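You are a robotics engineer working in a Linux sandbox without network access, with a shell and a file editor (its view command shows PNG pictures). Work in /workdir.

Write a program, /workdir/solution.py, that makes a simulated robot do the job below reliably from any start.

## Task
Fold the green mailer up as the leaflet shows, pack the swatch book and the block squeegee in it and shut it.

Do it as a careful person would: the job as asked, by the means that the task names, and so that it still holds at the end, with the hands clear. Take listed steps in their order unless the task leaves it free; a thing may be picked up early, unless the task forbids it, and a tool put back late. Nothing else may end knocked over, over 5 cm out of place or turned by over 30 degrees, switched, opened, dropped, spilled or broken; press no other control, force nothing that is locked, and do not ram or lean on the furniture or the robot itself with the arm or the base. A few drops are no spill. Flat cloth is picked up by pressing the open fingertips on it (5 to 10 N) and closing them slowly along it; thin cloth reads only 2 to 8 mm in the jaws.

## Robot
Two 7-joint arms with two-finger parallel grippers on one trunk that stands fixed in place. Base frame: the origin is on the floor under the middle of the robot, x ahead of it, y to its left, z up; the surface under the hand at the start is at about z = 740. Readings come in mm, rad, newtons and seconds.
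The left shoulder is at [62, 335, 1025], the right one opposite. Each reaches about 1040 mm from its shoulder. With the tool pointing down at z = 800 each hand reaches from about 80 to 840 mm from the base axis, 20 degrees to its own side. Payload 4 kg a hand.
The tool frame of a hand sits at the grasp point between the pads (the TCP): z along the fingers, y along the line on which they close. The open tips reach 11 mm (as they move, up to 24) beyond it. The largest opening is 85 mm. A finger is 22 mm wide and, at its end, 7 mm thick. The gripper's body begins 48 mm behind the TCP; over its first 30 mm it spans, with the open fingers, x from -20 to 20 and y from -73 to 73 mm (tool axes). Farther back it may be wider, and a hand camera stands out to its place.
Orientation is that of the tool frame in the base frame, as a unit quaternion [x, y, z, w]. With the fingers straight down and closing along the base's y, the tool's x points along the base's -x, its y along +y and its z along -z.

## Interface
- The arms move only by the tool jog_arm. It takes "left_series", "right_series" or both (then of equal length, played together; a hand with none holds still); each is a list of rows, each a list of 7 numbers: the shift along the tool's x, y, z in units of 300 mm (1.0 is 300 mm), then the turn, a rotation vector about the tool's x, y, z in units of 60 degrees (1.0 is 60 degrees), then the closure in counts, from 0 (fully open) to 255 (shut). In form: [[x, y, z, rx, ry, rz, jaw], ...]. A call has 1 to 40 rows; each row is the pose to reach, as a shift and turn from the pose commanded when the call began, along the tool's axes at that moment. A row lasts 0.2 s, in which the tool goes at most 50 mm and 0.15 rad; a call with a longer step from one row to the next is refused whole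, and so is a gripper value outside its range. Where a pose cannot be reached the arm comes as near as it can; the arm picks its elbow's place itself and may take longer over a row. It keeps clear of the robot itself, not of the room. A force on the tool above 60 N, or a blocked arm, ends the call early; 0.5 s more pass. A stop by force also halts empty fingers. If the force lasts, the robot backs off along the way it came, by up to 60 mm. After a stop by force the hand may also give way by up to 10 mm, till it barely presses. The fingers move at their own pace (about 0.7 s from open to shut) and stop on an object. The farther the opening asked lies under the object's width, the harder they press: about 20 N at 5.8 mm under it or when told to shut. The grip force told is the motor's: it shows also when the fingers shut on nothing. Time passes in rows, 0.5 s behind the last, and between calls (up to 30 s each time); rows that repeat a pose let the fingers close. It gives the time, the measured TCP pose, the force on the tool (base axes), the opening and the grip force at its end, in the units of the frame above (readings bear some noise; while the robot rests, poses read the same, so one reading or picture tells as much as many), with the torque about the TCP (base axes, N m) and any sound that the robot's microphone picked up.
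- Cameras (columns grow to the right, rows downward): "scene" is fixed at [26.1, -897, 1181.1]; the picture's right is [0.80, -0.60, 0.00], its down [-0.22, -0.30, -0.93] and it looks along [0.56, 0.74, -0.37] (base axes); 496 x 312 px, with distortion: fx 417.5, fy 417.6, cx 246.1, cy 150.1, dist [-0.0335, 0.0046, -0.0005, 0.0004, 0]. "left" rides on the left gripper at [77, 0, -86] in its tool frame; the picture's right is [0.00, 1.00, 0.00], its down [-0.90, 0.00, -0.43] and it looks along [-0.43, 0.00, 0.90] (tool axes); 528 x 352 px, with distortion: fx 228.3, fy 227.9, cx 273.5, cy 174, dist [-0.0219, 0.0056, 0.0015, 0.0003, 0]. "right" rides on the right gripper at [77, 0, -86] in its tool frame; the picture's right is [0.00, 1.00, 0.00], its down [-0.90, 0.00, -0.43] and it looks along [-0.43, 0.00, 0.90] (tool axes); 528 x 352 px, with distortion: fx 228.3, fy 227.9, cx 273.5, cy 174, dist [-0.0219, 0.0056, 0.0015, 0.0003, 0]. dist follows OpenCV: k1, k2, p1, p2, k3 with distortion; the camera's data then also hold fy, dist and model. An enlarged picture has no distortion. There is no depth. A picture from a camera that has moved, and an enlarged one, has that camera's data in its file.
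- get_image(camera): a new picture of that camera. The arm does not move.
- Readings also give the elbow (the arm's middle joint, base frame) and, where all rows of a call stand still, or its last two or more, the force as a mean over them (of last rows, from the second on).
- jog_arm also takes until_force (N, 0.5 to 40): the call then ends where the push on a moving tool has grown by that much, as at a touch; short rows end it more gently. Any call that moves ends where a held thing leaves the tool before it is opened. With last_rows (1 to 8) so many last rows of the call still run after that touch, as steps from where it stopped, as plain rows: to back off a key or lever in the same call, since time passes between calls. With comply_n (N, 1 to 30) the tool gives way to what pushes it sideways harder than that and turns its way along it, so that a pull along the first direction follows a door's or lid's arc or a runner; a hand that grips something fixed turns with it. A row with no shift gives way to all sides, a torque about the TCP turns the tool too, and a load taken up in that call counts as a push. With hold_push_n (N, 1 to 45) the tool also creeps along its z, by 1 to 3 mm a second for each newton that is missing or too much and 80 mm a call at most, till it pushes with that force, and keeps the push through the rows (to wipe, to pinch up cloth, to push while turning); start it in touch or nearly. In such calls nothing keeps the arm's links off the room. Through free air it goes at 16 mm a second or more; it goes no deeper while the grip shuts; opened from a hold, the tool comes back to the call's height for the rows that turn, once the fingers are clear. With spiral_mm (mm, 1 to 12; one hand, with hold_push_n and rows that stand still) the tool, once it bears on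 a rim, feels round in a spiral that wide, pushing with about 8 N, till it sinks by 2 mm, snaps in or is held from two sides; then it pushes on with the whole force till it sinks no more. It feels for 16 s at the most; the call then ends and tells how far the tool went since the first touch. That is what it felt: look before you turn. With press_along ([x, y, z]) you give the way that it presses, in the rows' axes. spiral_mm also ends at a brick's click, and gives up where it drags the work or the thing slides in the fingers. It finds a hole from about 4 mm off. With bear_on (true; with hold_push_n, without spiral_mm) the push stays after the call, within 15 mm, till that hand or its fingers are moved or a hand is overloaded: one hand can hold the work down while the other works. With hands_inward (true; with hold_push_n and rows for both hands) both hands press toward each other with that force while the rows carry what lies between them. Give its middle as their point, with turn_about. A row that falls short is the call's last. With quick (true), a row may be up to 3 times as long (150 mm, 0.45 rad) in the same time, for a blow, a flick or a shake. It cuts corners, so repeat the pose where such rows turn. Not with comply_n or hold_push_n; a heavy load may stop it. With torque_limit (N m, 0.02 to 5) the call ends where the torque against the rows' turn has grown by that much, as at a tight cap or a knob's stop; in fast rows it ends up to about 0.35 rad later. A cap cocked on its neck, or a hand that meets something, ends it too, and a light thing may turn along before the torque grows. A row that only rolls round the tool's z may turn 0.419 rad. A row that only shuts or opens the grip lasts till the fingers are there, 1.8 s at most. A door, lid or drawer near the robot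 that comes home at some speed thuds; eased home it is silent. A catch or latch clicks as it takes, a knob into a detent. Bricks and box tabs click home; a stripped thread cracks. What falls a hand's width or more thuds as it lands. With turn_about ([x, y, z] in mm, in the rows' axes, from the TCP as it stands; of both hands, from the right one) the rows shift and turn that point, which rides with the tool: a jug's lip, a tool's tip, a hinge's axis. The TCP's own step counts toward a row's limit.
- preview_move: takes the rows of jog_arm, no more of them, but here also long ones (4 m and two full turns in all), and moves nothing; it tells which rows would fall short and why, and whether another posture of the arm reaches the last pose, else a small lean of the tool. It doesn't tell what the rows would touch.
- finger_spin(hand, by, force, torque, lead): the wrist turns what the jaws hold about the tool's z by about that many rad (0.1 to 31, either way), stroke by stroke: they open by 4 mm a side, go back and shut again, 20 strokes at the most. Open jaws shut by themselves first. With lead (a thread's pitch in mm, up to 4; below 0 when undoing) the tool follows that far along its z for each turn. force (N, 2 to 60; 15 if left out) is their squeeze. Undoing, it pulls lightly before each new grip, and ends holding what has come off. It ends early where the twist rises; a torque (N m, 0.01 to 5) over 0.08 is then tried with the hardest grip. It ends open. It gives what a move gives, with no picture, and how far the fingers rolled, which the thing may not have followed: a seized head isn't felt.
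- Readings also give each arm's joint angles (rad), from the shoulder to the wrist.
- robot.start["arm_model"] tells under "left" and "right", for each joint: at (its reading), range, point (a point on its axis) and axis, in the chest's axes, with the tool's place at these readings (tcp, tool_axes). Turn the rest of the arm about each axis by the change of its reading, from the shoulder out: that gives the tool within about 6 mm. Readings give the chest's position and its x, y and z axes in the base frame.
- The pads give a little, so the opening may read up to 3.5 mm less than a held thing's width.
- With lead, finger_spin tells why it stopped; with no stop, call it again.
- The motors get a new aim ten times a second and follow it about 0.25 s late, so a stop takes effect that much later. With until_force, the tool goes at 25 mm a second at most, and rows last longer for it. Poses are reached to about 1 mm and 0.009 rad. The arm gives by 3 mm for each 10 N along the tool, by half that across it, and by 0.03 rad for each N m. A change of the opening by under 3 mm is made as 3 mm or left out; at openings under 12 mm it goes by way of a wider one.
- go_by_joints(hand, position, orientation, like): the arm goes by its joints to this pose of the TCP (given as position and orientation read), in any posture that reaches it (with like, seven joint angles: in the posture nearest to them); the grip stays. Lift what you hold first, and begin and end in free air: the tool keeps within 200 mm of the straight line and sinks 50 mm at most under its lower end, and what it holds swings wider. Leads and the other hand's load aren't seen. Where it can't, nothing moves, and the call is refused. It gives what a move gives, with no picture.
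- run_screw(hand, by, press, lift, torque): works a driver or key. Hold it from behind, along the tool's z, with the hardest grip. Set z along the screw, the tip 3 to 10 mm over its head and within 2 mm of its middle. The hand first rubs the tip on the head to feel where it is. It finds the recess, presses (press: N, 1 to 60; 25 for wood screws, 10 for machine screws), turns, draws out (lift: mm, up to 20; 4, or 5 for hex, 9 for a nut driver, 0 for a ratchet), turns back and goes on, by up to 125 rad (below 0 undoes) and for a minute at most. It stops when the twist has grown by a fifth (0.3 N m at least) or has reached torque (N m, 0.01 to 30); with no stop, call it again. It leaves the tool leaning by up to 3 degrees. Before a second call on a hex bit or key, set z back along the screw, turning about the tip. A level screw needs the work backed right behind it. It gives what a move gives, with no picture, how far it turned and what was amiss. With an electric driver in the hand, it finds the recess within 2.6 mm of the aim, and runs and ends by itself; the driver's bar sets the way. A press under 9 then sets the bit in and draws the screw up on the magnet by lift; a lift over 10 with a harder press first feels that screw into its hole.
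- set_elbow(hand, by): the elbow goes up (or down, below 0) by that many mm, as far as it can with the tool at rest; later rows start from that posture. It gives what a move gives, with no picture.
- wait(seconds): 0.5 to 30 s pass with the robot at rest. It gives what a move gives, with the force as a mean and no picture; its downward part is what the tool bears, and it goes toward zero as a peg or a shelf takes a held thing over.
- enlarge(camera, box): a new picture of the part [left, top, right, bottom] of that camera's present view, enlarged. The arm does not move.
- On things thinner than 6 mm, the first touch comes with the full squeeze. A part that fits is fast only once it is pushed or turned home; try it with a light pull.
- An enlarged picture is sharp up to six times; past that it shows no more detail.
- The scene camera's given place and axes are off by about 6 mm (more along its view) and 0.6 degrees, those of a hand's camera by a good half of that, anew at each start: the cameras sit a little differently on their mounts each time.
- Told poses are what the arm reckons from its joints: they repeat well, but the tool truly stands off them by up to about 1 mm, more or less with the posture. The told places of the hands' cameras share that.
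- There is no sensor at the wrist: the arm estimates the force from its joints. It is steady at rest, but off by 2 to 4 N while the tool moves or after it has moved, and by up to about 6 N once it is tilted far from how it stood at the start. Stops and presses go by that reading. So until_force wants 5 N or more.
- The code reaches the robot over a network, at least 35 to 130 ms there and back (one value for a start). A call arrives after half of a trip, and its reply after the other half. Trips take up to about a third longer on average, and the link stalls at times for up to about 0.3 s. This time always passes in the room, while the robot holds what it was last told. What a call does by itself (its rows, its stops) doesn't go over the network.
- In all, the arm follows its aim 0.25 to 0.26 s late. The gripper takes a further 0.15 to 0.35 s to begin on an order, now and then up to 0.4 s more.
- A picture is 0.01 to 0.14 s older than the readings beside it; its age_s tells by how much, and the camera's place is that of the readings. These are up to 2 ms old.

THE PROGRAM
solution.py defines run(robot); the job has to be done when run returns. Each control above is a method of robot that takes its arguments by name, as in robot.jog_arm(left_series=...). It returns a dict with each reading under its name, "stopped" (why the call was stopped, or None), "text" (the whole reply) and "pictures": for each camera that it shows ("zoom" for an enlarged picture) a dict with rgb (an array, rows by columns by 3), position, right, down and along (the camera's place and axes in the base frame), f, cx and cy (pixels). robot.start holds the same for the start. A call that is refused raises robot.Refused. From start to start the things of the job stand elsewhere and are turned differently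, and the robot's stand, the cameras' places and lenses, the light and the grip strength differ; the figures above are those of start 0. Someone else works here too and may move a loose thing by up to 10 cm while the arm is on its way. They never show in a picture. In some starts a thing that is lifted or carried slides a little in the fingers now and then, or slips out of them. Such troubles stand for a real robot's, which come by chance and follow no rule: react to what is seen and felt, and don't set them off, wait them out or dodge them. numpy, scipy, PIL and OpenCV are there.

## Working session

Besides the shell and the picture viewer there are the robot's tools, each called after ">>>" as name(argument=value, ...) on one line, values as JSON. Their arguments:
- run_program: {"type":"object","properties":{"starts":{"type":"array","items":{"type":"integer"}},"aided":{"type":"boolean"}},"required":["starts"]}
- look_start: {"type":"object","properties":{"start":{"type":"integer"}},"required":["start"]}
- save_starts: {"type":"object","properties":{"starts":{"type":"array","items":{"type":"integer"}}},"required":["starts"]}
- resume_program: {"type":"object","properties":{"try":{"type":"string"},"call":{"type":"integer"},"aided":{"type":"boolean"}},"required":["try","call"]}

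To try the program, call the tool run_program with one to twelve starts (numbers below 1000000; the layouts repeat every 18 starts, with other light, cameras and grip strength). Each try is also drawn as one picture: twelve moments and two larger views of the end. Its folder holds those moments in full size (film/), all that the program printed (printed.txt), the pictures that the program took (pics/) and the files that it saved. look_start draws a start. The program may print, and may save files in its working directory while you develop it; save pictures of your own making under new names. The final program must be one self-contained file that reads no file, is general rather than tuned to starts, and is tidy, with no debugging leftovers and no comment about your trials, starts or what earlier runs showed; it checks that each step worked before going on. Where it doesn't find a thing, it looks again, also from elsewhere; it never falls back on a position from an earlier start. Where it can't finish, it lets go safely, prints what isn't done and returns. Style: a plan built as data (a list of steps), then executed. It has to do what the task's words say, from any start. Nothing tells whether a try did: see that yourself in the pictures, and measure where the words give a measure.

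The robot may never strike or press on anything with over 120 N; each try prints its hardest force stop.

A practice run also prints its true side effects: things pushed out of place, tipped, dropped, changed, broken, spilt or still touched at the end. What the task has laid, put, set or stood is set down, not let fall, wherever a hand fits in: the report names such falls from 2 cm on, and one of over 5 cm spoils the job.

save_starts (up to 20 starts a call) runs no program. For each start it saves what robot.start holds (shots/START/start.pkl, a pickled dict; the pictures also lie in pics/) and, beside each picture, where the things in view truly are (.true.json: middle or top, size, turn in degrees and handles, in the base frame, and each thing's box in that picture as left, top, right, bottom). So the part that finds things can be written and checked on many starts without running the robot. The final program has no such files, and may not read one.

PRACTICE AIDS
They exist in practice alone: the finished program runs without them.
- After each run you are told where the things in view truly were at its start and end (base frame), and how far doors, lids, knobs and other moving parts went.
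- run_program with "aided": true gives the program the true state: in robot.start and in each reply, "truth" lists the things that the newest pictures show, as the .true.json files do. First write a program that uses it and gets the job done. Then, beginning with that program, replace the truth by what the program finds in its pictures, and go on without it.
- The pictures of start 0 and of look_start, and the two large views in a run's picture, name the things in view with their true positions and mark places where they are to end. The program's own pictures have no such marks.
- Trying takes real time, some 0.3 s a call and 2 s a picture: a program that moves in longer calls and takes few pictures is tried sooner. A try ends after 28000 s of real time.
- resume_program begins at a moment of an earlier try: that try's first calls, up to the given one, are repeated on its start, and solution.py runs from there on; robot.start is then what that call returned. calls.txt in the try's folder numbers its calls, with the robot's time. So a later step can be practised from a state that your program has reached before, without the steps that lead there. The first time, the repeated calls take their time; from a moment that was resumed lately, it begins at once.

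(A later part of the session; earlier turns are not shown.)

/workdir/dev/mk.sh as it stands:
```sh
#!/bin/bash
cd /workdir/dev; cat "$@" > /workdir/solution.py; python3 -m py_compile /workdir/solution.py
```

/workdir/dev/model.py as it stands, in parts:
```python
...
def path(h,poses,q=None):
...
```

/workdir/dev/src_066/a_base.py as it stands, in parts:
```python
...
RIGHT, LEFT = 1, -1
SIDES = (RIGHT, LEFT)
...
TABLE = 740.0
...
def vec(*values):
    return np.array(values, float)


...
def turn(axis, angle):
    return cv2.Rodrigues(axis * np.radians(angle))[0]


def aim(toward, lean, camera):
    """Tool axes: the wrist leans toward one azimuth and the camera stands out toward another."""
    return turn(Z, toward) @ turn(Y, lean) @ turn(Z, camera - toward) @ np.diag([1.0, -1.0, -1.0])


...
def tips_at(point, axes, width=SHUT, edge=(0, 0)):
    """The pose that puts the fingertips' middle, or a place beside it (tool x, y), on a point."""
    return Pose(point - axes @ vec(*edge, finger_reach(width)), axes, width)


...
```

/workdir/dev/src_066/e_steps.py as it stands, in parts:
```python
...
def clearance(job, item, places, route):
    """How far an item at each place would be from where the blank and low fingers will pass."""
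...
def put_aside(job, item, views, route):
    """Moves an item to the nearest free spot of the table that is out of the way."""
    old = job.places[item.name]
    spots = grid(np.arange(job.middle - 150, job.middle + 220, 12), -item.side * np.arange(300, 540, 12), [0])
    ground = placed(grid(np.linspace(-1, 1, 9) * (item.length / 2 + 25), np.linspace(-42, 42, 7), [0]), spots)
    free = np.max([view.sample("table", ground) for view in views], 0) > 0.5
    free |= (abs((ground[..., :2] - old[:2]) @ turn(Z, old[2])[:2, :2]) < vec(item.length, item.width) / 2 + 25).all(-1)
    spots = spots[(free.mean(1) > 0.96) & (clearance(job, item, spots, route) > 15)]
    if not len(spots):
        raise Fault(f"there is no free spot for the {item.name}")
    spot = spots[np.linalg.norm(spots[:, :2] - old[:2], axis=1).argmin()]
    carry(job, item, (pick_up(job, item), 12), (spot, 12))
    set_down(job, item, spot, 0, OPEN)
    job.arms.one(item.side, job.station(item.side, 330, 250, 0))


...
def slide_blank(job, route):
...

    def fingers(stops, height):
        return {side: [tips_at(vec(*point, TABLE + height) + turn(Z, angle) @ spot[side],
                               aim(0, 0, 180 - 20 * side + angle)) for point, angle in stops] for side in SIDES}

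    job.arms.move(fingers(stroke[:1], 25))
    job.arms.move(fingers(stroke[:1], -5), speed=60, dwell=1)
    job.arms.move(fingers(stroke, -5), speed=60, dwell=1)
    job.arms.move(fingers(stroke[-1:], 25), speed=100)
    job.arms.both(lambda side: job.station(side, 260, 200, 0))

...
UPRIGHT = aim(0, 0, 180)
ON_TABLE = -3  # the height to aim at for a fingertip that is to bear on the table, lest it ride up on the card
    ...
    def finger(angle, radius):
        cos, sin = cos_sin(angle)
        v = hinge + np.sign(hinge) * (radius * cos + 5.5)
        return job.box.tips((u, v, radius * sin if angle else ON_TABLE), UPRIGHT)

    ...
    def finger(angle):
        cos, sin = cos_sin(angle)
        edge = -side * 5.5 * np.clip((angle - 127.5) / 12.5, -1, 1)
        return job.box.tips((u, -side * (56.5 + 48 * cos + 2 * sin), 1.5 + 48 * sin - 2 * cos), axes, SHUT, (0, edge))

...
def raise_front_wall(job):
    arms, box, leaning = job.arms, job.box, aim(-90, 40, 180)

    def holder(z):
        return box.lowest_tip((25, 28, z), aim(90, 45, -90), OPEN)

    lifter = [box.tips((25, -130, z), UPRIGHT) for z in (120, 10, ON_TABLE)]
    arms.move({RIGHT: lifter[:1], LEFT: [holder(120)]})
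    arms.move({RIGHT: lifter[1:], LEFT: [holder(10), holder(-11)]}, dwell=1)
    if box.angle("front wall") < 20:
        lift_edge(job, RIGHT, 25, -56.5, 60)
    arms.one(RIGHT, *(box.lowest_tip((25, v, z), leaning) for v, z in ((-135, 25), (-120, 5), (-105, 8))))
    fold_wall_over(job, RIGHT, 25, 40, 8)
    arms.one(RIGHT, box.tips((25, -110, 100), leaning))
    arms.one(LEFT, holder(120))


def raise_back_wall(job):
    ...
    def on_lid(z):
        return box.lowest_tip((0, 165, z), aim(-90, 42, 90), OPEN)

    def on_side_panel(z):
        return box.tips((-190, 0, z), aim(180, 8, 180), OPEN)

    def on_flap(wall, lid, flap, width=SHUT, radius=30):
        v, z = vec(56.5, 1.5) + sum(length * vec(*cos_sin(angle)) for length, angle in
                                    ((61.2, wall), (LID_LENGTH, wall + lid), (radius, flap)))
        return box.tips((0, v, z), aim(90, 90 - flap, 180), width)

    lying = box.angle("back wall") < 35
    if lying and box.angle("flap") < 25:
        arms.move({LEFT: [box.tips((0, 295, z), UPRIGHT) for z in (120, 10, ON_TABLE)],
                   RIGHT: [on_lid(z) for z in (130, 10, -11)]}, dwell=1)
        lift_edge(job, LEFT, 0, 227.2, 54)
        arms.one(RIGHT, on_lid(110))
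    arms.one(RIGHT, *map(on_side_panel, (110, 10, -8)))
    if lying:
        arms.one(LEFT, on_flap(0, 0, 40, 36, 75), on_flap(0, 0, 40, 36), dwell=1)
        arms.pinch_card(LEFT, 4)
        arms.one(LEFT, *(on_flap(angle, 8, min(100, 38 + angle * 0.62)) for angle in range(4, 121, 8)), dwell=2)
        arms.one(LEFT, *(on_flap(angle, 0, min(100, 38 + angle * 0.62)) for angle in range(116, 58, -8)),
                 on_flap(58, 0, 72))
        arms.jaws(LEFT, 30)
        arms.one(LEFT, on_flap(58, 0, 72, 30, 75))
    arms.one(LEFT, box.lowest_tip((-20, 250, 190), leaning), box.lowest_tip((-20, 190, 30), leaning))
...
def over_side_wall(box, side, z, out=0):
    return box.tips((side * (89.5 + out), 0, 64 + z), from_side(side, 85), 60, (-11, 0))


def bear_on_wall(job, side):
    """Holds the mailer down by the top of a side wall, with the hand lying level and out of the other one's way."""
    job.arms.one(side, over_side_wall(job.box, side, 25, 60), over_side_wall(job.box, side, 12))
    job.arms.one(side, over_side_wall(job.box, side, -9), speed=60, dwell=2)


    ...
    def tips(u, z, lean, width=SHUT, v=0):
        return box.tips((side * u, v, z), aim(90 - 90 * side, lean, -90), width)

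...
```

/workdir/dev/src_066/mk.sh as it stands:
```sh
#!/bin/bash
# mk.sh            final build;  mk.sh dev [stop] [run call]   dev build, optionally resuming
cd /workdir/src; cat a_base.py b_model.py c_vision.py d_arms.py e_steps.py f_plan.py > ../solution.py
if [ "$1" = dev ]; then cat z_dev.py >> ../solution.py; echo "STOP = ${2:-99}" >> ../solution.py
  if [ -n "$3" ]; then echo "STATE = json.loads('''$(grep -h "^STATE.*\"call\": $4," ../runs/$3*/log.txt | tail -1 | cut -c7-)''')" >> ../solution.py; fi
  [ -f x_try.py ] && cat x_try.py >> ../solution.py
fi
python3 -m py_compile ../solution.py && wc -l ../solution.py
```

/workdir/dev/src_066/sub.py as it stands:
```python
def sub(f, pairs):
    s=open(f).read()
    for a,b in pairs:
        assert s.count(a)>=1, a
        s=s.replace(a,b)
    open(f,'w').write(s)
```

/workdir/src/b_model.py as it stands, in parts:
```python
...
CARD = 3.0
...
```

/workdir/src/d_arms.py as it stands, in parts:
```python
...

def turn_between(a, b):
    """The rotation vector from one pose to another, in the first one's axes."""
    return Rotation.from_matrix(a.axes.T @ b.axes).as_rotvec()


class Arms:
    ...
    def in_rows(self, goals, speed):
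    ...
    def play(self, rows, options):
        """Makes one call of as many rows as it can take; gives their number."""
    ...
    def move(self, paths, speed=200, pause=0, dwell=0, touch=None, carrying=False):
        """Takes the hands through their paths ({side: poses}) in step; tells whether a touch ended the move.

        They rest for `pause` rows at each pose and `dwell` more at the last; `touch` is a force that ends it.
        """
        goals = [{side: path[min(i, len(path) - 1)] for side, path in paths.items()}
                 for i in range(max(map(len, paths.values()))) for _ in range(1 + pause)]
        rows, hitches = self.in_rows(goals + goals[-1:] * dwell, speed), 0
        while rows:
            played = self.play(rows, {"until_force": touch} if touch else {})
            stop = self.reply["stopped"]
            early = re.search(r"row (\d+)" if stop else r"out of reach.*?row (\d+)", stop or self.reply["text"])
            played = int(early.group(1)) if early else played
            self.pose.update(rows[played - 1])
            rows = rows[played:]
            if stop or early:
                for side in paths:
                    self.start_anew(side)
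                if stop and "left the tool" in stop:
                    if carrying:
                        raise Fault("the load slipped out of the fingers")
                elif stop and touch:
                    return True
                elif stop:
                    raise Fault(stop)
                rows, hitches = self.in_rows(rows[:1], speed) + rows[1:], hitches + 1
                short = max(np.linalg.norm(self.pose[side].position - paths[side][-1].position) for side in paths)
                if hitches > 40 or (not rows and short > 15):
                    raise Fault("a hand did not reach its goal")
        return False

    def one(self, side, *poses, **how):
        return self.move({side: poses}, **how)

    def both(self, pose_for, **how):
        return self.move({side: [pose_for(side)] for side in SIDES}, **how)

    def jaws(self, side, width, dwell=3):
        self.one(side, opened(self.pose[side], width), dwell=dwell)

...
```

```bash
cd /workdir; grep -h "^5[6-9] \|^6[0-1] " runs/067_start205/log.txt | cut -c1-330; grep -h "^4[6-9] " runs/053_start7/log.txt | cut -c1-330; grep -h "raise_back\|raise_front\|calibrate\|shut_lid" runs/067_start205/steps.txt | cut -c1-200; grep -n "" runs/066_start205/calls.txt | sed -n 112,175p | cut -d: -f2 | tr '\n' ';' | sed 's/ s jog_arm/ J/g; s/ s get_image/ P/g'
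```

```text
57 slide_blank t=120.3 l [530.4 170.5 790.2] F[-0.3  1.5 -0.8] w0.0 q[0.08, 0.8, -0.39, 1.64, 0.39, 0.79, 2.67] | r [265.  -88.5 788. ] F[-0.3  0.9  0.5] w0.0 q[0.6, 0.55, -0.35, 2.26, 0.46, 0.41, 0.94]
58 slide_blank t=121.7 l [529.7 170.8 766.7] F[-2.   1.7 12.4] w0.0 q[0.09, 0.84, -0.38, 1.66, 0.42, 0.74, 2.65] | r [265.7 -88.6 766.2] F[ 0.7 -2.  19. ] w0.0 q[0.66, 0.6, -0.27, 2.28, 0.51, 0.32, 0.89]
59 slide_blank t=127.3 l [378.6 185.6 767. ] F[0.2 0.5 0.2] w0.0 q[0.34, 0.61, -0.11, 2.18, 0.18, 0.35, 1.91] | r [ 374.5 -184.4  766.7] F[ 0.9 -0.9 -0.7] w0.0 q[0.01, 0.7, -0.59, 2.17, 0.82, 0.51, 1.84]
60 jaws t=129.3 l [378.7 185.4 767. ] F[ 0.1  0.1 -0.1] w0.0 q[0.34, 0.61, -0.11, 2.18, 0.18, 0.35, 1.91] | r [ 374.7 -184.4  767. ] F[ 2.1 -1.3  0.7] w19.9 q[0.01, 0.7, -0.59, 2.17, 0.82, 0.51, 1.84]
61 let_go t=132.0 l [378.6 185.4 767. ] F[0.1 0.1 0.1] w0.0 q[0.34, 0.61, -0.11, 2.18, 0.18, 0.35, 1.91] | r [ 374.8 -244.   946.3] F[ 0.5  0.3 -2.1] w19.9 q[-0.57, 0.34, -1.05, 2.0, 0.35, 1.0, 2.43]
46 slide_blank t=97.6 l [487.1 200.7 788.8] F[-3.  -2.6 -0.5] w0.0 q[-0.15, 0.8, -0.68, 1.83, 0.7, 0.78, 2.48] | r [ 313.  -137.1  789.4] F[ 0.6  0.3 -0.3] w0.0 q[0.35, 0.56, -0.41, 2.25, 0.54, 0.43, 0.99]
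47 slide_blank t=99.0 l [487.7 201.4 765.9] F[-3.8 -0.3 16.1] w0.0 q[-0.13, 0.84, -0.64, 1.84, 0.74, 0.72, 2.45] | r [ 312.8 -137.3  766.3] F[-2.4 -3.5 22.2] w0.0 q[0.41, 0.61, -0.32, 2.27, 0.6, 0.34, 0.94]
48 slide_blank t=101.8 l [433.5 192.  766.7] F[-0.6 -0.8  3. ] w0.0 q[-0.02, 0.74, -0.54, 2.02, 0.72, 0.56, 2.08] | r [ 351.2 -178.2  766.9] F[-1.  -0.9  1.5] w0.0 q[0.14, 0.65, -0.46, 2.23, 0.7, 0.42, 1.29]
49 jaws t=103.7 l [433.7 191.7 766.6] F[-0.9 -1.3  2.8] w0.0 q[-0.02, 0.74, -0.54, 2.02, 0.72, 0.56, 2.08] | r [ 351.2 -178.3  767.1] F[-0.5 -1.8  1.7] w20.2 q[0.13, 0.65, -0.46, 2.23, 0.7, 0.42, 1.29]
[114] 226s 2 calibrate F5 [419.9 -43.9  -1.3] e[-0.1 -0.9 -0.3] n1204 m[0.009]  [ 5.3  3.2 -5.1 -0.3 -0.3 -0. ] [ 2.8  5.4 -6.6  0.4  0.4 -0.5] 
[129] 257s 3 raise_front_wall F27 [420.2 -43.2  -1.1] e[-0.8 -0.2 -0.1] n345 m[0.012]  fw=88/86 rfe=-31/-29 lfe=-32/-29 
[154] 315s 4 raise_back_wall F31 [419.2 -45.9  -1.6] e[-0.8 -0.9  0.4] n251 m[0.015]  bw=97/96 l=-3/-0 f=9/3 rbe=-44/-39 lbe=-41/-39 
    352 shut_lid stopped in row 24 (left hand): the held thing left the tool; the commanded 
[362] 734s 15 shut_lid F18 [417.5  -8.  -92.5] e[-0.5 -1.   0.5] n410 m[0.012]  l=87/91 f=86/88 
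112 232.0 J;113 232.2 P;114 232.3 P;115 235.9 J;116 237.5 J;117 238.8 J;118 242.8 J;119 244.0 J;120 246.1 J;121 249.7 J;122 251.8 J;123 253.6 J;124 257.2 J;125 258.2 J;126 259.7 J;127 262.9 J;128 263.1 P;129 263.2 P;130 267.7 J;131 269.2 J;132 271.8 J;133 273.6 J;134 276.3 J;135 279.7 J;136 279.9 P;137 280.1 P;138 284.7 J;139 286.1 J;140 290.2 J;141 291.2 J;142 292.7 J;143 296.7 J;144 299.4 J;145 301.8 J;146 305.8 J;147 308.3 J;148 310.1 J;149 311.1 J;150 313.5 J;151 317.6 J;152 319.6 J;153 321.4 J;154 323.3 J;155 325.1 J;156 329.1 J;157 331.1 J;158 333.7 J;159 337.1 J;160 337.3 P;161 337.4 P;162 341.7 J;163 343.8 J;164 348.2 J;165 350.0 J;166 351.3 J;167 354.0 J;168 354.1 P;169 354.2 P;170 356.4 J;171 358.4 J;172 359.9 J;173 361.8 J;174 364.4 J;175 366.3 J;
```

View /workdir/runs/066_start205/film.png

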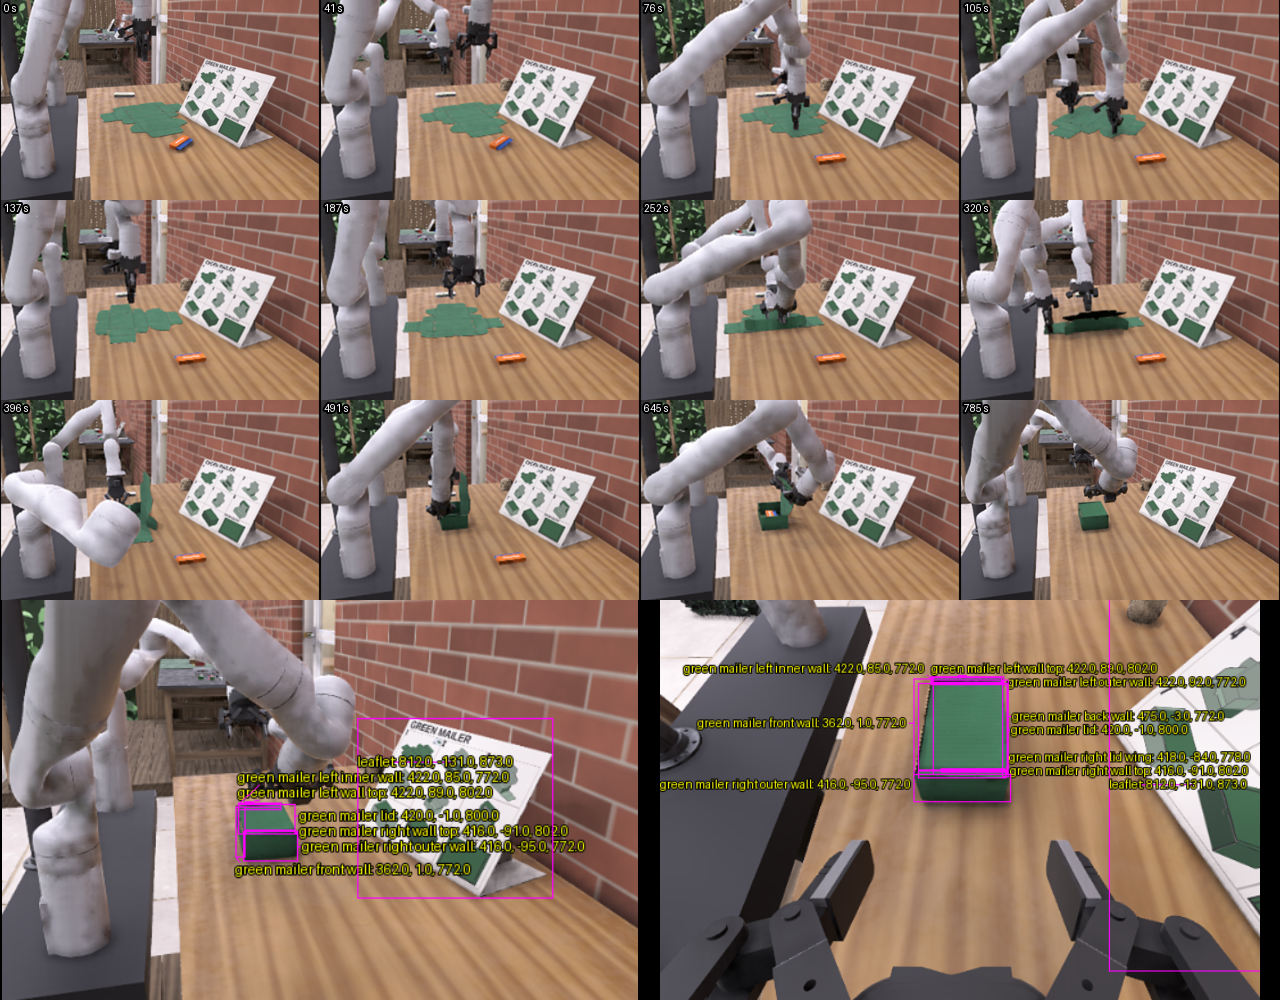

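```bash
cd /workdir/src; python3 - <<'E'
from sub import sub
sub('d_arms.py', [
('''def turn_between(a, b):''', '''def stretch(side, points):
    """How far, seen from above, the arm has to reach from its shoulder to these points."""
    return np.linalg.norm(points[..., :2] - vec(62, -side * 335), axis=-1)


def turn_between(a, b):'''),
('''        rows, hitches = self.in_rows(goals + goals[-1:] * dwell, speed), 0
        while rows:
            played = self.play(rows, {"until_force": touch} if touch else {})
''', '''        lead_in, rows = [], self.in_rows(goals + goals[-1:] * dwell, speed)
        while rows:
            played = self.play(lead_in + rows, {"until_force": touch} if touch else {})
'''),
('''            self.pose.update(rows[played - 1])
            rows = rows[played:]
''', '''            self.pose.update((lead_in + rows)[played - 1])
            lead_in, rows = [], rows[max(1, played - len(lead_in)):]
'''),
('''                rows, hitches = self.in_rows(rows[:1], speed) + rows[1:], hitches + 1
                short = max(np.linalg.norm(self.pose[side].position - paths[side][-1].position) for side in paths)
                if hitches > 40 or (not rows and short > 15):
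''', '''                lead_in = self.in_rows(rows[:1], speed)[:-1]
                short = max(np.linalg.norm(self.pose[side].position - paths[side][-1].position) for side in paths)
                if not rows and short > 15:
'''),
('''    def jaws(self, side, width, dwell=3):''', '''    def come_down(self, paths):
        """Takes the hands through their paths, slowly on the last leg, where they come to bear on something."""
        self.move({side: path[:-1] for side, path in paths.items()})
        self.move({side: path[-1:] for side, path in paths.items()}, speed=40, dwell=1)

    def jaws(self, side, width, dwell=3):'''),
])
sub('e_steps.py', [
('''    spots = spots[(free.mean(1) > 0.96) & (clearance(job, item, spots, route) > 15)]
''', '''    spots = spots[(free.mean(1) > 0.96) & (stretch(item.side, spots) < 680) & (clearance(job, item, spots, route) > 15)]
'''),
('''    def fingers(stops, height):
        return {side: [tips_at(vec(*point, TABLE + height) + turn(Z, angle) @ spot[side],
                               aim(0, 0, 180 - 20 * side + angle)) for point, angle in stops] for side in SIDES}

    job.arms.move(fingers(stroke[:1], 25))
    job.arms.move(fingers(stroke[:1], -5), speed=60, dwell=1)
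    job.arms.move(fingers(stroke, -5), speed=60, dwell=1)
    job.arms.move(fingers(stroke[-1:], 25), speed=100)
''', '''    def finger(side, middle, angle, lift=0):
        point = vec(*middle, TABLE + CARD) + turn(Z, angle) @ spot[side]
        depth = stretch(side, point) / 64  # the farther it reaches, the more the arm gives
        return tips_at(point + (lift - depth) * Z, aim(0, 0, 180 - 20 * side + angle))

    job.arms.come_down({side: [finger(side, *stroke[0], lift) for lift in (30, 0)] for side in SIDES})
    job.arms.move({side: [finger(side, *stop) for stop in stroke] for side in SIDES}, speed=60, dwell=1)
    job.arms.both(lambda side: finger(side, *stroke[-1], 30), speed=100)
'''),
('''    lifter = [box.tips((25, -130, z), UPRIGHT) for z in (120, 10, ON_TABLE)]
    arms.move({RIGHT: lifter[:1], LEFT: [holder(120)]})
    arms.move({RIGHT: lifter[1:], LEFT: [holder(10), holder(-11)]}, dwell=1)
''', '''    arms.come_down({RIGHT: [box.tips((25, -130, z), UPRIGHT) for z in (120, 10, ON_TABLE)],
                    LEFT: [holder(z) for z in (120, 10, -11)]})
'''),
('''        arms.move({LEFT: [box.tips((0, 295, z), UPRIGHT) for z in (120, 10, ON_TABLE)],
                   RIGHT: [on_lid(z) for z in (130, 10, -11)]}, dwell=1)
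''', '''        arms.come_down({LEFT: [box.tips((0, 295, z), UPRIGHT) for z in (120, 10, ON_TABLE)],
                        RIGHT: [on_lid(z) for z in (130, 10, -11)]})
'''),
('''    arms.one(RIGHT, *map(on_side_panel, (110, 10, -8)))
''', '''    arms.come_down({RIGHT: [on_side_panel(z) for z in (110, 10, -8)]})
'''),
('''    job.arms.one(side, over_side_wall(job.box, side, 25, 60), over_side_wall(job.box, side, 12))
    job.arms.one(side, over_side_wall(job.box, side, -9), speed=60, dwell=2)
''', '''    job.arms.come_down({side: [over_side_wall(job.box, side, *place) for place in ((25, 60), (12, 0), (-9, 0))]})
'''),
])
E
./mk.sh dev 4; awk 'length>120{print FILENAME NR": "length}' [a-f]_*.py
```

```text
1444 ../solution.py
```

>>> run_program(starts=[205,7,25,203], aided=true)

```text
start 205: the program ran to its end; ended at 309 s after 154 calls; force stops 0; side effects: none; picture: runs/068_start205/film.png
truly, at the start (base frame, mm): green mailer middle [500.0, 95.0, 741.0], turned -171.0 degrees; swatch book middle [436.0, 377.0, 749.0], turned 168.0 degrees; green mailer inside top [500.0, 92.0, 743.0], turned -171.0 degrees; block squeegee middle [565.0, -274.0, 748.0], turned -142.0 degrees; green mailer left front ear middle [600.0, 198.0, 741.0], turned to -0.0 degrees (shut 90.0, open 0.0); green mailer front wall middle [487.0, 181.0, 741.0], turned to 0.0 degrees (shut 90.0, open 0.0); green mailer right lid wing middle [423.0, -92.0, 741.0], turned to 0.0 degrees (shut 90.0, open 0.0); green mailer lid middle [526.0, -75.0, 741.0], turned to -0.0 degrees (shut 90.0, open 0.0); green mailer tuck flap middle [539.0, -156.0, 741.0], turned to -0.0 degrees (shut 90.0, open 0.0); green mailer right back ear middle [399.0, -7.0, 741.0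], turned to 0.0 degrees (shut 90.0, open 0.0); green mailer back wall middle [513.0, 9.0, 741.0], turned to -0.0 degrees (shut 90.0, open 0.0); green mailer right front ear middle [373.0, 163.0, 741.0], turned to -0.0 degrees (shut 90.0, open 0.0); green mailer left outer wall middle [622.0, 114.0, 741.0], turned to -0.0 degrees (shut 90.0, open 0.0); green mailer left lid wing middle [630.0, -60.0, 741.0], turned to 0.0 degrees (shut 90.0, open 0.0); green mailer left wall top middle [656.0, 120.0, 741.0], turned to 0.0 degrees (shut 90.0, open 0.0); green mailer right outer wall middle [377.0, 76.0, 741.0], turned to -0.0 degrees (shut 90.0, open 0.0)
truly, at the end (base frame, mm): green mailer middle [421.0, -43.0, 741.0], turned -2.0 degrees; green mailer inside top [421.0, -39.0, 743.0], turned -2.0 degrees; block squeegee middle [559.0, -385.0, 748.0], turned 0.0 degrees; green mailer front wall middle [419.0, -105.0, 771.0], turned to 79.0 degrees (shut 90.0, open 0.0); green mailer tuck flap middle [422.0, -3.0, 938.0], turned to 3.4 degrees (shut 90.0, open 0.0); green mailer right front ear middle [529.0, -121.0, 768.0], turned to -30.8 degrees (shut 90.0, open 0.0); green mailer left front ear middle [307.0, -114.0, 768.0], turned to -30.7 degrees (shut 90.0, open 0.0); green mailer lid middle [422.0, 4.0, 857.0], turned to -1.4 degrees (shut 90.0, open 0.0); green mailer left lid wing middle [318.0, 8.0, 858.0], turned to 0.1 degrees (shut 90.0, open 0.0); green mailer right lid wing middle [527.0, 0.0, 858.0], turned to 0.1 degrees (shut 90.0, open 0.0); green mailer back wall middle [423.0, 11.0, 772.0], turned to 95.3 degrees (shut 90.0, open 0.0); green mailer left back ear middle [314.0, 30.0, 772.0], turned to -38.6 degrees (shut 90.0, open 0.0);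 green mailer right back ear middle [532.0, 23.0, 772.0], turned to -38.6 degrees (shut 90.0, open 0.0); green mailer right outer wall middle [545.0, -47.0, 742.0], turned to 0.0 degrees (shut 90.0, open 0.0); green mailer left outer wall middle [297.0, -39.0, 742.0], turned to 0.0 degrees (shut 90.0, open 0.0); green mailer right wall top middle [578.0, -48.0, 742.0], turned to -0.1 degrees (shut 90.0, open 0.0)
truly, parts that move: green mailer left front ear turns from 90 (shut) to 0 (open) degrees: -0 at the start, -66.3 to 0.7 on the way, -30.7 at the end; green mailer front wall turns from 90 (shut) to 0 (open) degrees: 0 at the start, 0 to 157.6 on the way, 79 at the end; green mailer right lid wing turns from 90 (shut) to 0 (open) degrees: 0 at the start, -0.1 to 0.3 on the way, 0.1 at the end; green mailer lid turns from 90 (shut) to 0 (open) degrees: -0 at the start, -15.3 to 5.7 on the way, -1.4 at the end; green mailer tuck flap turns from 90 (shut) to 0 (open) degrees: -0 at the start, -21.7 to 64.8 on the way, 3.4 at the end; green mailer right back ear turns from 90 (shut) to 0 (open) degrees: 0 at the start, -76.4 to 0.3 on the way, -38.6 at the end; green mailer back wall turns from 90 (shut) to 0 (open) degrees: -0 at the start, -0.1 to 162 on the way, 95.3 at the end; green mailer right front ear turns from 90 (shut) to 0 (open) degrees: -0 at the start, -66.3 to 0.5 on the way, -30.8 at the end
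DONE

start 7: the program ran to its end; ended at 318 s after 158 calls; force stops 0; side effects: none; picture: runs/068_start7/film.png
truly, at the start (base frame, mm): green mailer middle [500.0, 95.0, 741.0], turned -171.0 degrees; swatch book middle [436.0, 377.0, 749.0], turned 168.0 degrees; green mailer inside top [500.0, 92.0, 743.0], turned -171.0 degrees; block squeegee middle [565.0, -274.0, 748.0], turned -142.0 degrees; green mailer front wall middle [487.0, 181.0, 741.0], turned to 0.0 degrees (shut 90.0, open 0.0); green mailer left front ear middle [600.0, 198.0, 741.0], turned to -0.0 degrees (shut 90.0, open 0.0); green mailer right lid wing middle [423.0, -92.0, 741.0], turned to 0.0 degrees (shut 90.0, open 0.0); green mailer lid middle [526.0, -75.0, 741.0], turned to -0.0 degrees (shut 90.0, open 0.0); green mailer tuck flap middle [539.0, -156.0, 741.0], turned to -0.0 degrees (shut 90.0, open 0.0); green mailer right back ear middle [399.0, -7.0, 741.0], turned to 0.0 degrees (shut 90.0, open 0.0); green mailer back wall middle [513.0, 9.0, 741.0], turned to -0.0 degrees (shut 90.0, open 0.0); green mailer right front ear middle [373.0, 163.0, 741.0], turned to -0.0 degrees (shut 90.0, open 0.0); green mailer left outer wall middle [622.0, 114.0, 741.0], turned to -0.0 degrees (shut 90.0, open 0.0); green mailer left lid wing middle [630.0, -60.0, 741.0], turned to 0.0 degrees (shut 90.0, open 0.0); green mailer right outer wall middle [377.0, 76.0, 741.0], turned to -0.0 degrees (shut 90.0, open 0.0); green mailer left wall top middle [656.0, 120.0, 741.0], turned to 0.0 degrees (shut 90.0, open 0.0)
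truly, at the end (base frame, mm): green mailer middle [419.0, -44.0, 741.0], turned -4.0 degrees; green mailer inside top [420.0, -40.0, 743.0], turned -4.0 degrees; block squeegee middle [559.0, -384.0, 748.0], turned 0.0 degrees; green mailer front wall middle [415.0, -106.0, 771.0], turned to 78.9 degrees (shut 90.0, open 0.0); green mailer tuck flap middle [422.0, -10.0, 938.0], turned to 3.4 degrees (shut 90.0, open 0.0); green mailer right front ear middle [525.0, -126.0, 768.0], turned to -30.4 degrees (shut 90.0, open 0.0); green mailer left front ear middle [303.0, -110.0, 768.0], turned to -30.5 degrees (shut 90.0, open 0.0); green mailer lid middle [422.0, -1.0, 857.0], turned to -2.6 degrees (shut 90.0, open 0.0); green mailer right lid wing middle [527.0, -8.0, 857.0], turned to 0.1 degrees (shut 90.0, open 0.0); green mailer left lid wing middle [318.0, 7.0, 857.0], turned to 0.1 degrees (shut 90.0, open 0.0); green mailer back wall middle [423.0, 8.0, 772.0], turned to 97.9 degrees (shut 90.0, open 0.0); green mailer left back ear middle [316.0, 33.0, 773.0], turned to -42.0 degrees (shut 90.0, open 0.0); green mailer right outer wall middle [543.0, -52.0, 742.0], turned to 0.0 degrees (shut 90.0, open 0.0); green mailer right back ear middle [533.0, 18.0, 773.0], turned to -42.0 degrees (shut 90.0, open 0.0); green mailer right wall top middle [577.0, -55.0, 742.0], turned to -0.1 degrees (shut 90.0, open 0.0); green mailer left outer wall middle [296.0, -35.0, 742.0], turned to 0.0 degrees (shut 90.0, open 0.0)
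truly, parts that move: green mailer front wall turns from 90 (shut) to 0 (open) degrees: 0 at the start, 0 to 157.5 on the way, 78.9 at the end; green mailer left front ear turns from 90 (shut) to 0 (open) degrees: -0 at the start, -66 to 0.7 on the way, -30.5 at the end; green mailer right lid wing turns from 90 (shut) to 0 (open) degrees: 0 at the start, -0.1 to 0.3 on the way, 0.1 at the end; green mailer lid turns from 90 (shut) to 0 (open) degrees: -0 at the start, -15.5 to 5.6 on the way, -2.6 at the end; green mailer tuck flap turns from 90 (shut) to 0 (open) degrees: -0 at the start, -22 to 65.2 on the way, 3.4 at the end; green mailer right back ear turns from 90 (shut) to 0 (open) degrees: 0 at the start, -77 to 0.3 on the way, -42 at the end; green mailer back wall turns from 90 (shut) to 0 (open) degrees: -0 at the start, -0.1 to 162.1 on the way, 97.9 at the end; green mailer right front ear turns from 90 (shut) to 0 (open) degrees: -0 at the start, -66 to 0.7 on the way, -30.4 at the end
raise the back wall: the flap stands at -39 degrees
DONE

start 25: the program ran to its end; ended at 253 s after 133 calls; force stops 0; side effects: none; picture: runs/068_start25/film.png
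truly, at the start (base frame, mm): green mailer middle [500.0, 96.0, 741.0], turned -171.0 degrees; swatch book middle [436.0, 377.0, 749.0], turned 168.0 degrees; green mailer inside top [500.0, 92.0, 743.0], turned -171.0 degrees; block squeegee middle [565.0, -274.0, 748.0], turned -142.0 degrees; green mailer tuck flap middle [539.0, -156.0, 741.0], turned to -0.0 degrees (shut 90.0, open 0.0); green mailer lid middle [526.0, -75.0, 741.0], turned to -0.0 degrees (shut 90.0, open 0.0); green mailer right lid wing middle [423.0, -91.0, 741.0], turned to 0.0 degrees (shut 90.0, open 0.0); green mailer left lid wing middle [630.0, -59.0, 741.0], turned to 0.0 degrees (shut 90.0, open 0.0); green mailer back wall middle [513.0, 10.0, 741.0], turned to -0.0 degrees (shut 90.0, open 0.0); green mailer right back ear middle [399.0, -7.0, 741.0], turned to 0.0 degrees (shut 90.0, open 0.0); green mailer front wall middle [487.0, 181.0, 741.0], turned to 0.0 degrees (shut 90.0, open 0.0); green mailer left back ear middle [627.0, 29.0, 741.0], turned to 0.0 degrees (shut 90.0, open 0.0); green mailer left front ear middle [600.0, 198.0, 741.0], turned to -0.0 degrees (shut 90.0, open 0.0); leaflet middle [812.0, -131.0, 873.0], turned -75.0 degrees; green mailer right front ear middle [373.0, 163.0, 741.0], turned to -0.0 degrees (shut 90.0, open 0.0); green mailer right outer wall middle [377.0, 77.0, 741.0], turned to -0.0 degrees (shut 90.0, open 0.0)
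truly, at the end (base frame, mm): green mailer middle [435.0, -51.0, 742.0], turned -5.0 degrees; swatch book middle [436.0, 377.0, 749.0], turned 168.0 degrees; green mailer inside top [436.0, -47.0, 743.0], turned -5.0 degrees; block squeegee middle [576.0, -385.0, 748.0], turned 0.0 degrees; green mailer front wall middle [430.0, -113.0, 771.0], turned to 79.2 degrees (shut 90.0, open 0.0); green mailer right front ear middle [539.0, -136.0, 768.0], turned to -31.4 degrees (shut 90.0, open 0.0); green mailer tuck flap middle [439.0, -11.0, 939.0], turned to 3.4 degrees (shut 90.0, open 0.0); green mailer left front ear middle [318.0, -116.0, 768.0], turned to -31.4 degrees (shut 90.0, open 0.0); green mailer lid middle [440.0, -4.0, 857.0], turned to -1.2 degrees (shut 90.0, open 0.0); green mailer right lid wing middle [544.0, -14.0, 858.0], turned to 0.1 degrees (shut 90.0, open 0.0); green mailer left lid wing middle [336.0, 6.0, 858.0], turned to 0.1 degrees (shut 90.0, open 0.0); green mailer left back ear middle [333.0, 28.0, 772.0], turned to -38.0 degrees (shut 90.0, open 0.0); green mailer back wall middle [440.0, 2.0, 772.0], turned to 94.9 degrees (shut 90.0, open 0.0); green mailer right outer wall middle [559.0, -63.0, 742.0], turned to 0.0 degrees (shut 90.0, open 0.0); green mailer right wall top middle [593.0, -66.0, 742.0], turned to -0.2 degrees (shut 90.0, open 0.0); green mailer right back ear middle [551.0, 8.0, 772.0], turned to -38.0 degrees (shut 90.0, open 0.0)
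truly, parts that move: green mailer tuck flap turns from 90 (shut) to 0 (open) degrees: -0 at the start, -22.3 to 64.7 on the way, 3.4 at the end; green mailer lid turns from 90 (shut) to 0 (open) degrees: -0 at the start, -15.3 to 5.5 on the way, -1.2 at the end; green mailer right lid wing turns from 90 (shut) to 0 (open) degrees: 0 at the start, -0.1 to 0.3 on the way, 0.1 at the end; green mailer left lid wing turns from 90 (shut) to 0 (open) degrees: 0 at the start, -0.1 to 0.3 on the way, 0.1 at the end; green mailer back wall turns from 90 (shut) to 0 (open) degrees: -0 at the start, -0.1 to 161.9 on the way, 94.9 at the end; green mailer right back ear turns from 90 (shut) to 0 (open) degrees: 0 at the start, -76.1 to 0.3 on the way, -38 at the end; green mailer front wall turns from 90 (shut) to 0 (open) degrees: 0 at the start, 0 to 157.9 on the way, 79.2 at the end; green mailer left back ear turns from 90 (shut) to 0 (open) degrees: 0 at the start, -76.1 to 0.2 on the way, -38 at the end
DONE

start 203: the program ran to its end; ended at 275 s after 138 calls; force stops 0; side effects: none; picture: runs/068_start203/film.png
truly, at the start (base frame, mm): green mailer middle [506.0, -91.0, 741.0], turned -66.0 degrees; swatch book middle [721.0, 180.0, 749.0], turned 177.0 degrees; green mailer inside top [509.0, -90.0, 743.0], turned -66.0 degrees; block squeegee middle [667.0, -314.0, 748.0], turned -143.0 degrees; green mailer right inner wall middle [584.0, -266.0, 741.0], turned to 0.0 degrees (shut 90.0, open 0.0); green mailer right wall top middle [570.0, -235.0, 741.0], turned to 0.0 degrees (shut 90.0, open 0.0); green mailer right front ear middle [475.0, -231.0, 741.0], turned to -0.0 degrees (shut 90.0, open 0.0); green mailer right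 outer wall middle [556.0, -205.0, 741.0], turned to -0.0 degrees (shut 90.0, open 0.0); green mailer right back ear middle [631.0, -161.0, 741.0], turned to 0.0 degrees (shut 90.0, open 0.0); green mailer front wall middle [427.0, -127.0, 741.0], turned to 0.0 degrees (shut 90.0, open 0.0); green mailer right lid wing middle [706.0, -116.0, 741.0], turned to 0.0 degrees (shut 90.0, open 0.0); green mailer back wall middle [585.0, -56.0, 741.0], turned to -0.0 degrees (shut 90.0, open 0.0); green mailer lid middle [663.0, -21.0, 741.0], turned to -0.0 degrees (shut 90.0, open 0.0); green mailer left front ear middle [380.0, -22.0, 741.0], turned to -0.0 degrees (shut 90.0, open 0.0)
truly, at the end (base frame, mm): green mailer middle [570.0, -51.0, 741.0], turned -2.0 degrees; swatch book middle [723.0, 323.0, 749.0], turned -180.0 degrees; green mailer inside top [570.0, -47.0, 743.0], turned -2.0 degrees; block squeegee middle [712.0, -349.0, 748.0], turned 0.0 degrees; green mailer front wall middle [568.0, -112.0, 771.0], turned to 80.2 degrees (shut 90.0, open 0.0); green mailer tuck flap middle [571.0, -12.0, 938.0], turned to 3.5 degrees (shut 90.0, open 0.0); green mailer right front ear middle [678.0, -130.0, 768.0], turned to -35.5 degrees (shut 90.0, open 0.0); green mailer left front ear middle [457.0, -123.0, 768.0], turned to -35.4 degrees (shut 90.0, open 0.0); green mailer lid middle [571.0, -5.0, 857.0], turned to -3.9 degrees (shut 90.0, open 0.0); green mailer right lid wing middle [676.0, -9.0, 857.0], turned to 0.1 degrees (shut 90.0, open 0.0); green mailer left lid wing middle [467.0, -2.0, 857.0], turned to 0.1 degrees (shut 90.0, open 0.0); green mailer back wall middle [571.0, 2.0, 772.0], turned to 97.4 degrees (shut 90.0, open 0.0); green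 mailer left back ear middle [464.0, 22.0, 773.0], turned to -42.3 degrees (shut 90.0, open 0.0); green mailer right outer wall middle [694.0, -54.0, 742.0], turned to 0.0 degrees (shut 90.0, open 0.0); green mailer right back ear middle [680.0, 15.0, 773.0], turned to -42.3 degrees (shut 90.0, open 0.0); green mailer left outer wall middle [446.0, -47.0, 742.0], turned to 0.0 degrees (shut 90.0, open 0.0)
truly, parts that move: green mailer right inner wall turns from 90 (shut) to 0 (open) degrees: 0 at the start, 0 to 0.4 on the way, 0.2 at the end; green mailer right wall top turns from 90 (shut) to 0 (open) degrees: 0 at the start, -0.3 to 0 on the way, -0.2 at the end; green mailer right front ear turns from 90 (shut) to 0 (open) degrees: -0 at the start, -72.8 to 0.2 on the way, -35.5 at the end; green mailer right outer wall turns from 90 (shut) to 0 (open) degrees: -0 at the start, -0.1 to 0.1 on the way, 0 at the end; green mailer right back ear turns from 90 (shut) to 0 (open) degrees: 0 at the start, -78.8 to 0.2 on the way, -42.3 at the end; green mailer front wall turns from 90 (shut) to 0 (open) degrees: 0 at the start, 0 to 159.5 on the way, 80.2 at the end; green mailer right lid wing turns from 90 (shut) to 0 (open) degrees: 0 at the start, 0 to 0.3 on the way, 0.1 at the end; green mailer back wall turns from 90 (shut) to 0 (open) degrees: -0 at the start, -0.1 to 162.7 on the way, 97.4 at the end
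raise the front wall: the front wall stands at -1 degrees
DONE
```

```bash
cd /workdir/src; ls -la; wc -l *.py; cat mk.sh
```

```text
total 144
drwxr-xr-x 2 agent agent  4096 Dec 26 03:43 .
drwxr-xr-x 9 agent agent  4096 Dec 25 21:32 ..
-rw-r--r-- 1 agent agent  2541 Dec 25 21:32 a_base.py
-rw-r--r-- 1 agent agent  5797 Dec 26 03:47 b_model.py
-rw-r--r-- 1 agent agent 12925 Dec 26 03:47 c_vision.py
-rw-r--r-- 1 agent agent  9951 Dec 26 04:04 d_arms.py
-rw-r--r-- 1 agent agent 29844 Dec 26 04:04 e_steps.py
-rw-r--r-- 1 agent agent  3250 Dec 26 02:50 f_plan.py
-rwxr-xr-x 1 agent agent   575 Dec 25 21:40 mk.sh
-rw-r--r-- 1 agent agent   144 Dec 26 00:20 sub.py
-rw-r--r-- 1 agent agent   681 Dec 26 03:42 t_a.py
-rw-r--r-- 1 agent agent  1090 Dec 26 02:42 t_col.py
-rw-r--r-- 1 agent agent   892 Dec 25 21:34 t_ev.py
-rw-r--r-- 1 agent agent  2194 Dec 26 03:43 t_ev2.py
-rw-r--r-- 1 agent agent   521 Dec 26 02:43 t_fam.py
-rw-r--r-- 1 agent agent  1295 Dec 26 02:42 t_item.py
-rw-r--r-- 1 agent agent   598 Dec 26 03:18 t_mis.py
-rw-r--r-- 1 agent agent  4680 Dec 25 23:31 t_mock.py
-rw-r--r-- 1 agent agent  1116 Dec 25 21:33 t_off.py
-rw-r--r-- 1 agent agent   918 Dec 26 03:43 t_set.py
-rw-r--r-- 1 agent agent  5687 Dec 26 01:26 z_dev.py
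   86 a_base.py
  127 b_model.py
  240 c_vision.py
  200 d_arms.py
  640 e_steps.py
   70 f_plan.py
    6 sub.py
   10 t_a.py
   15 t_col.py
   13 t_ev.py
   36 t_ev2.py
    7 t_fam.py
   19 t_item.py
   12 t_mis.py
   62 t_mock.py
   18 t_off.py
   18 t_set.py
   80 z_dev.py
 1659 total
#!/bin/bash
# mk.sh            final build;  mk.sh dev [stop] [run call]   dev build, optionally resuming
cd /workdir/src; cat a_base.py b_model.py c_vision.py d_arms.py e_steps.py f_plan.py > ../solution.py
if [ "$1" = dev ]; then cat z_dev.py >> ../solution.py; echo "STOP = ${2:-99}" >> ../solution.py
  if [ -n "$3" ]; then echo "STATE = json.loads('''$(grep -h "^STATE.*\"call\": $4," ../runs/$3*/log.txt | tail -1 | cut -c7-)''')" >> ../solution.py; fi
  [ -f x_try.py ] && cat x_try.py >> ../solution.py
fi
python3 -m py_compile ../solution.py && wc -l ../solution.py
```

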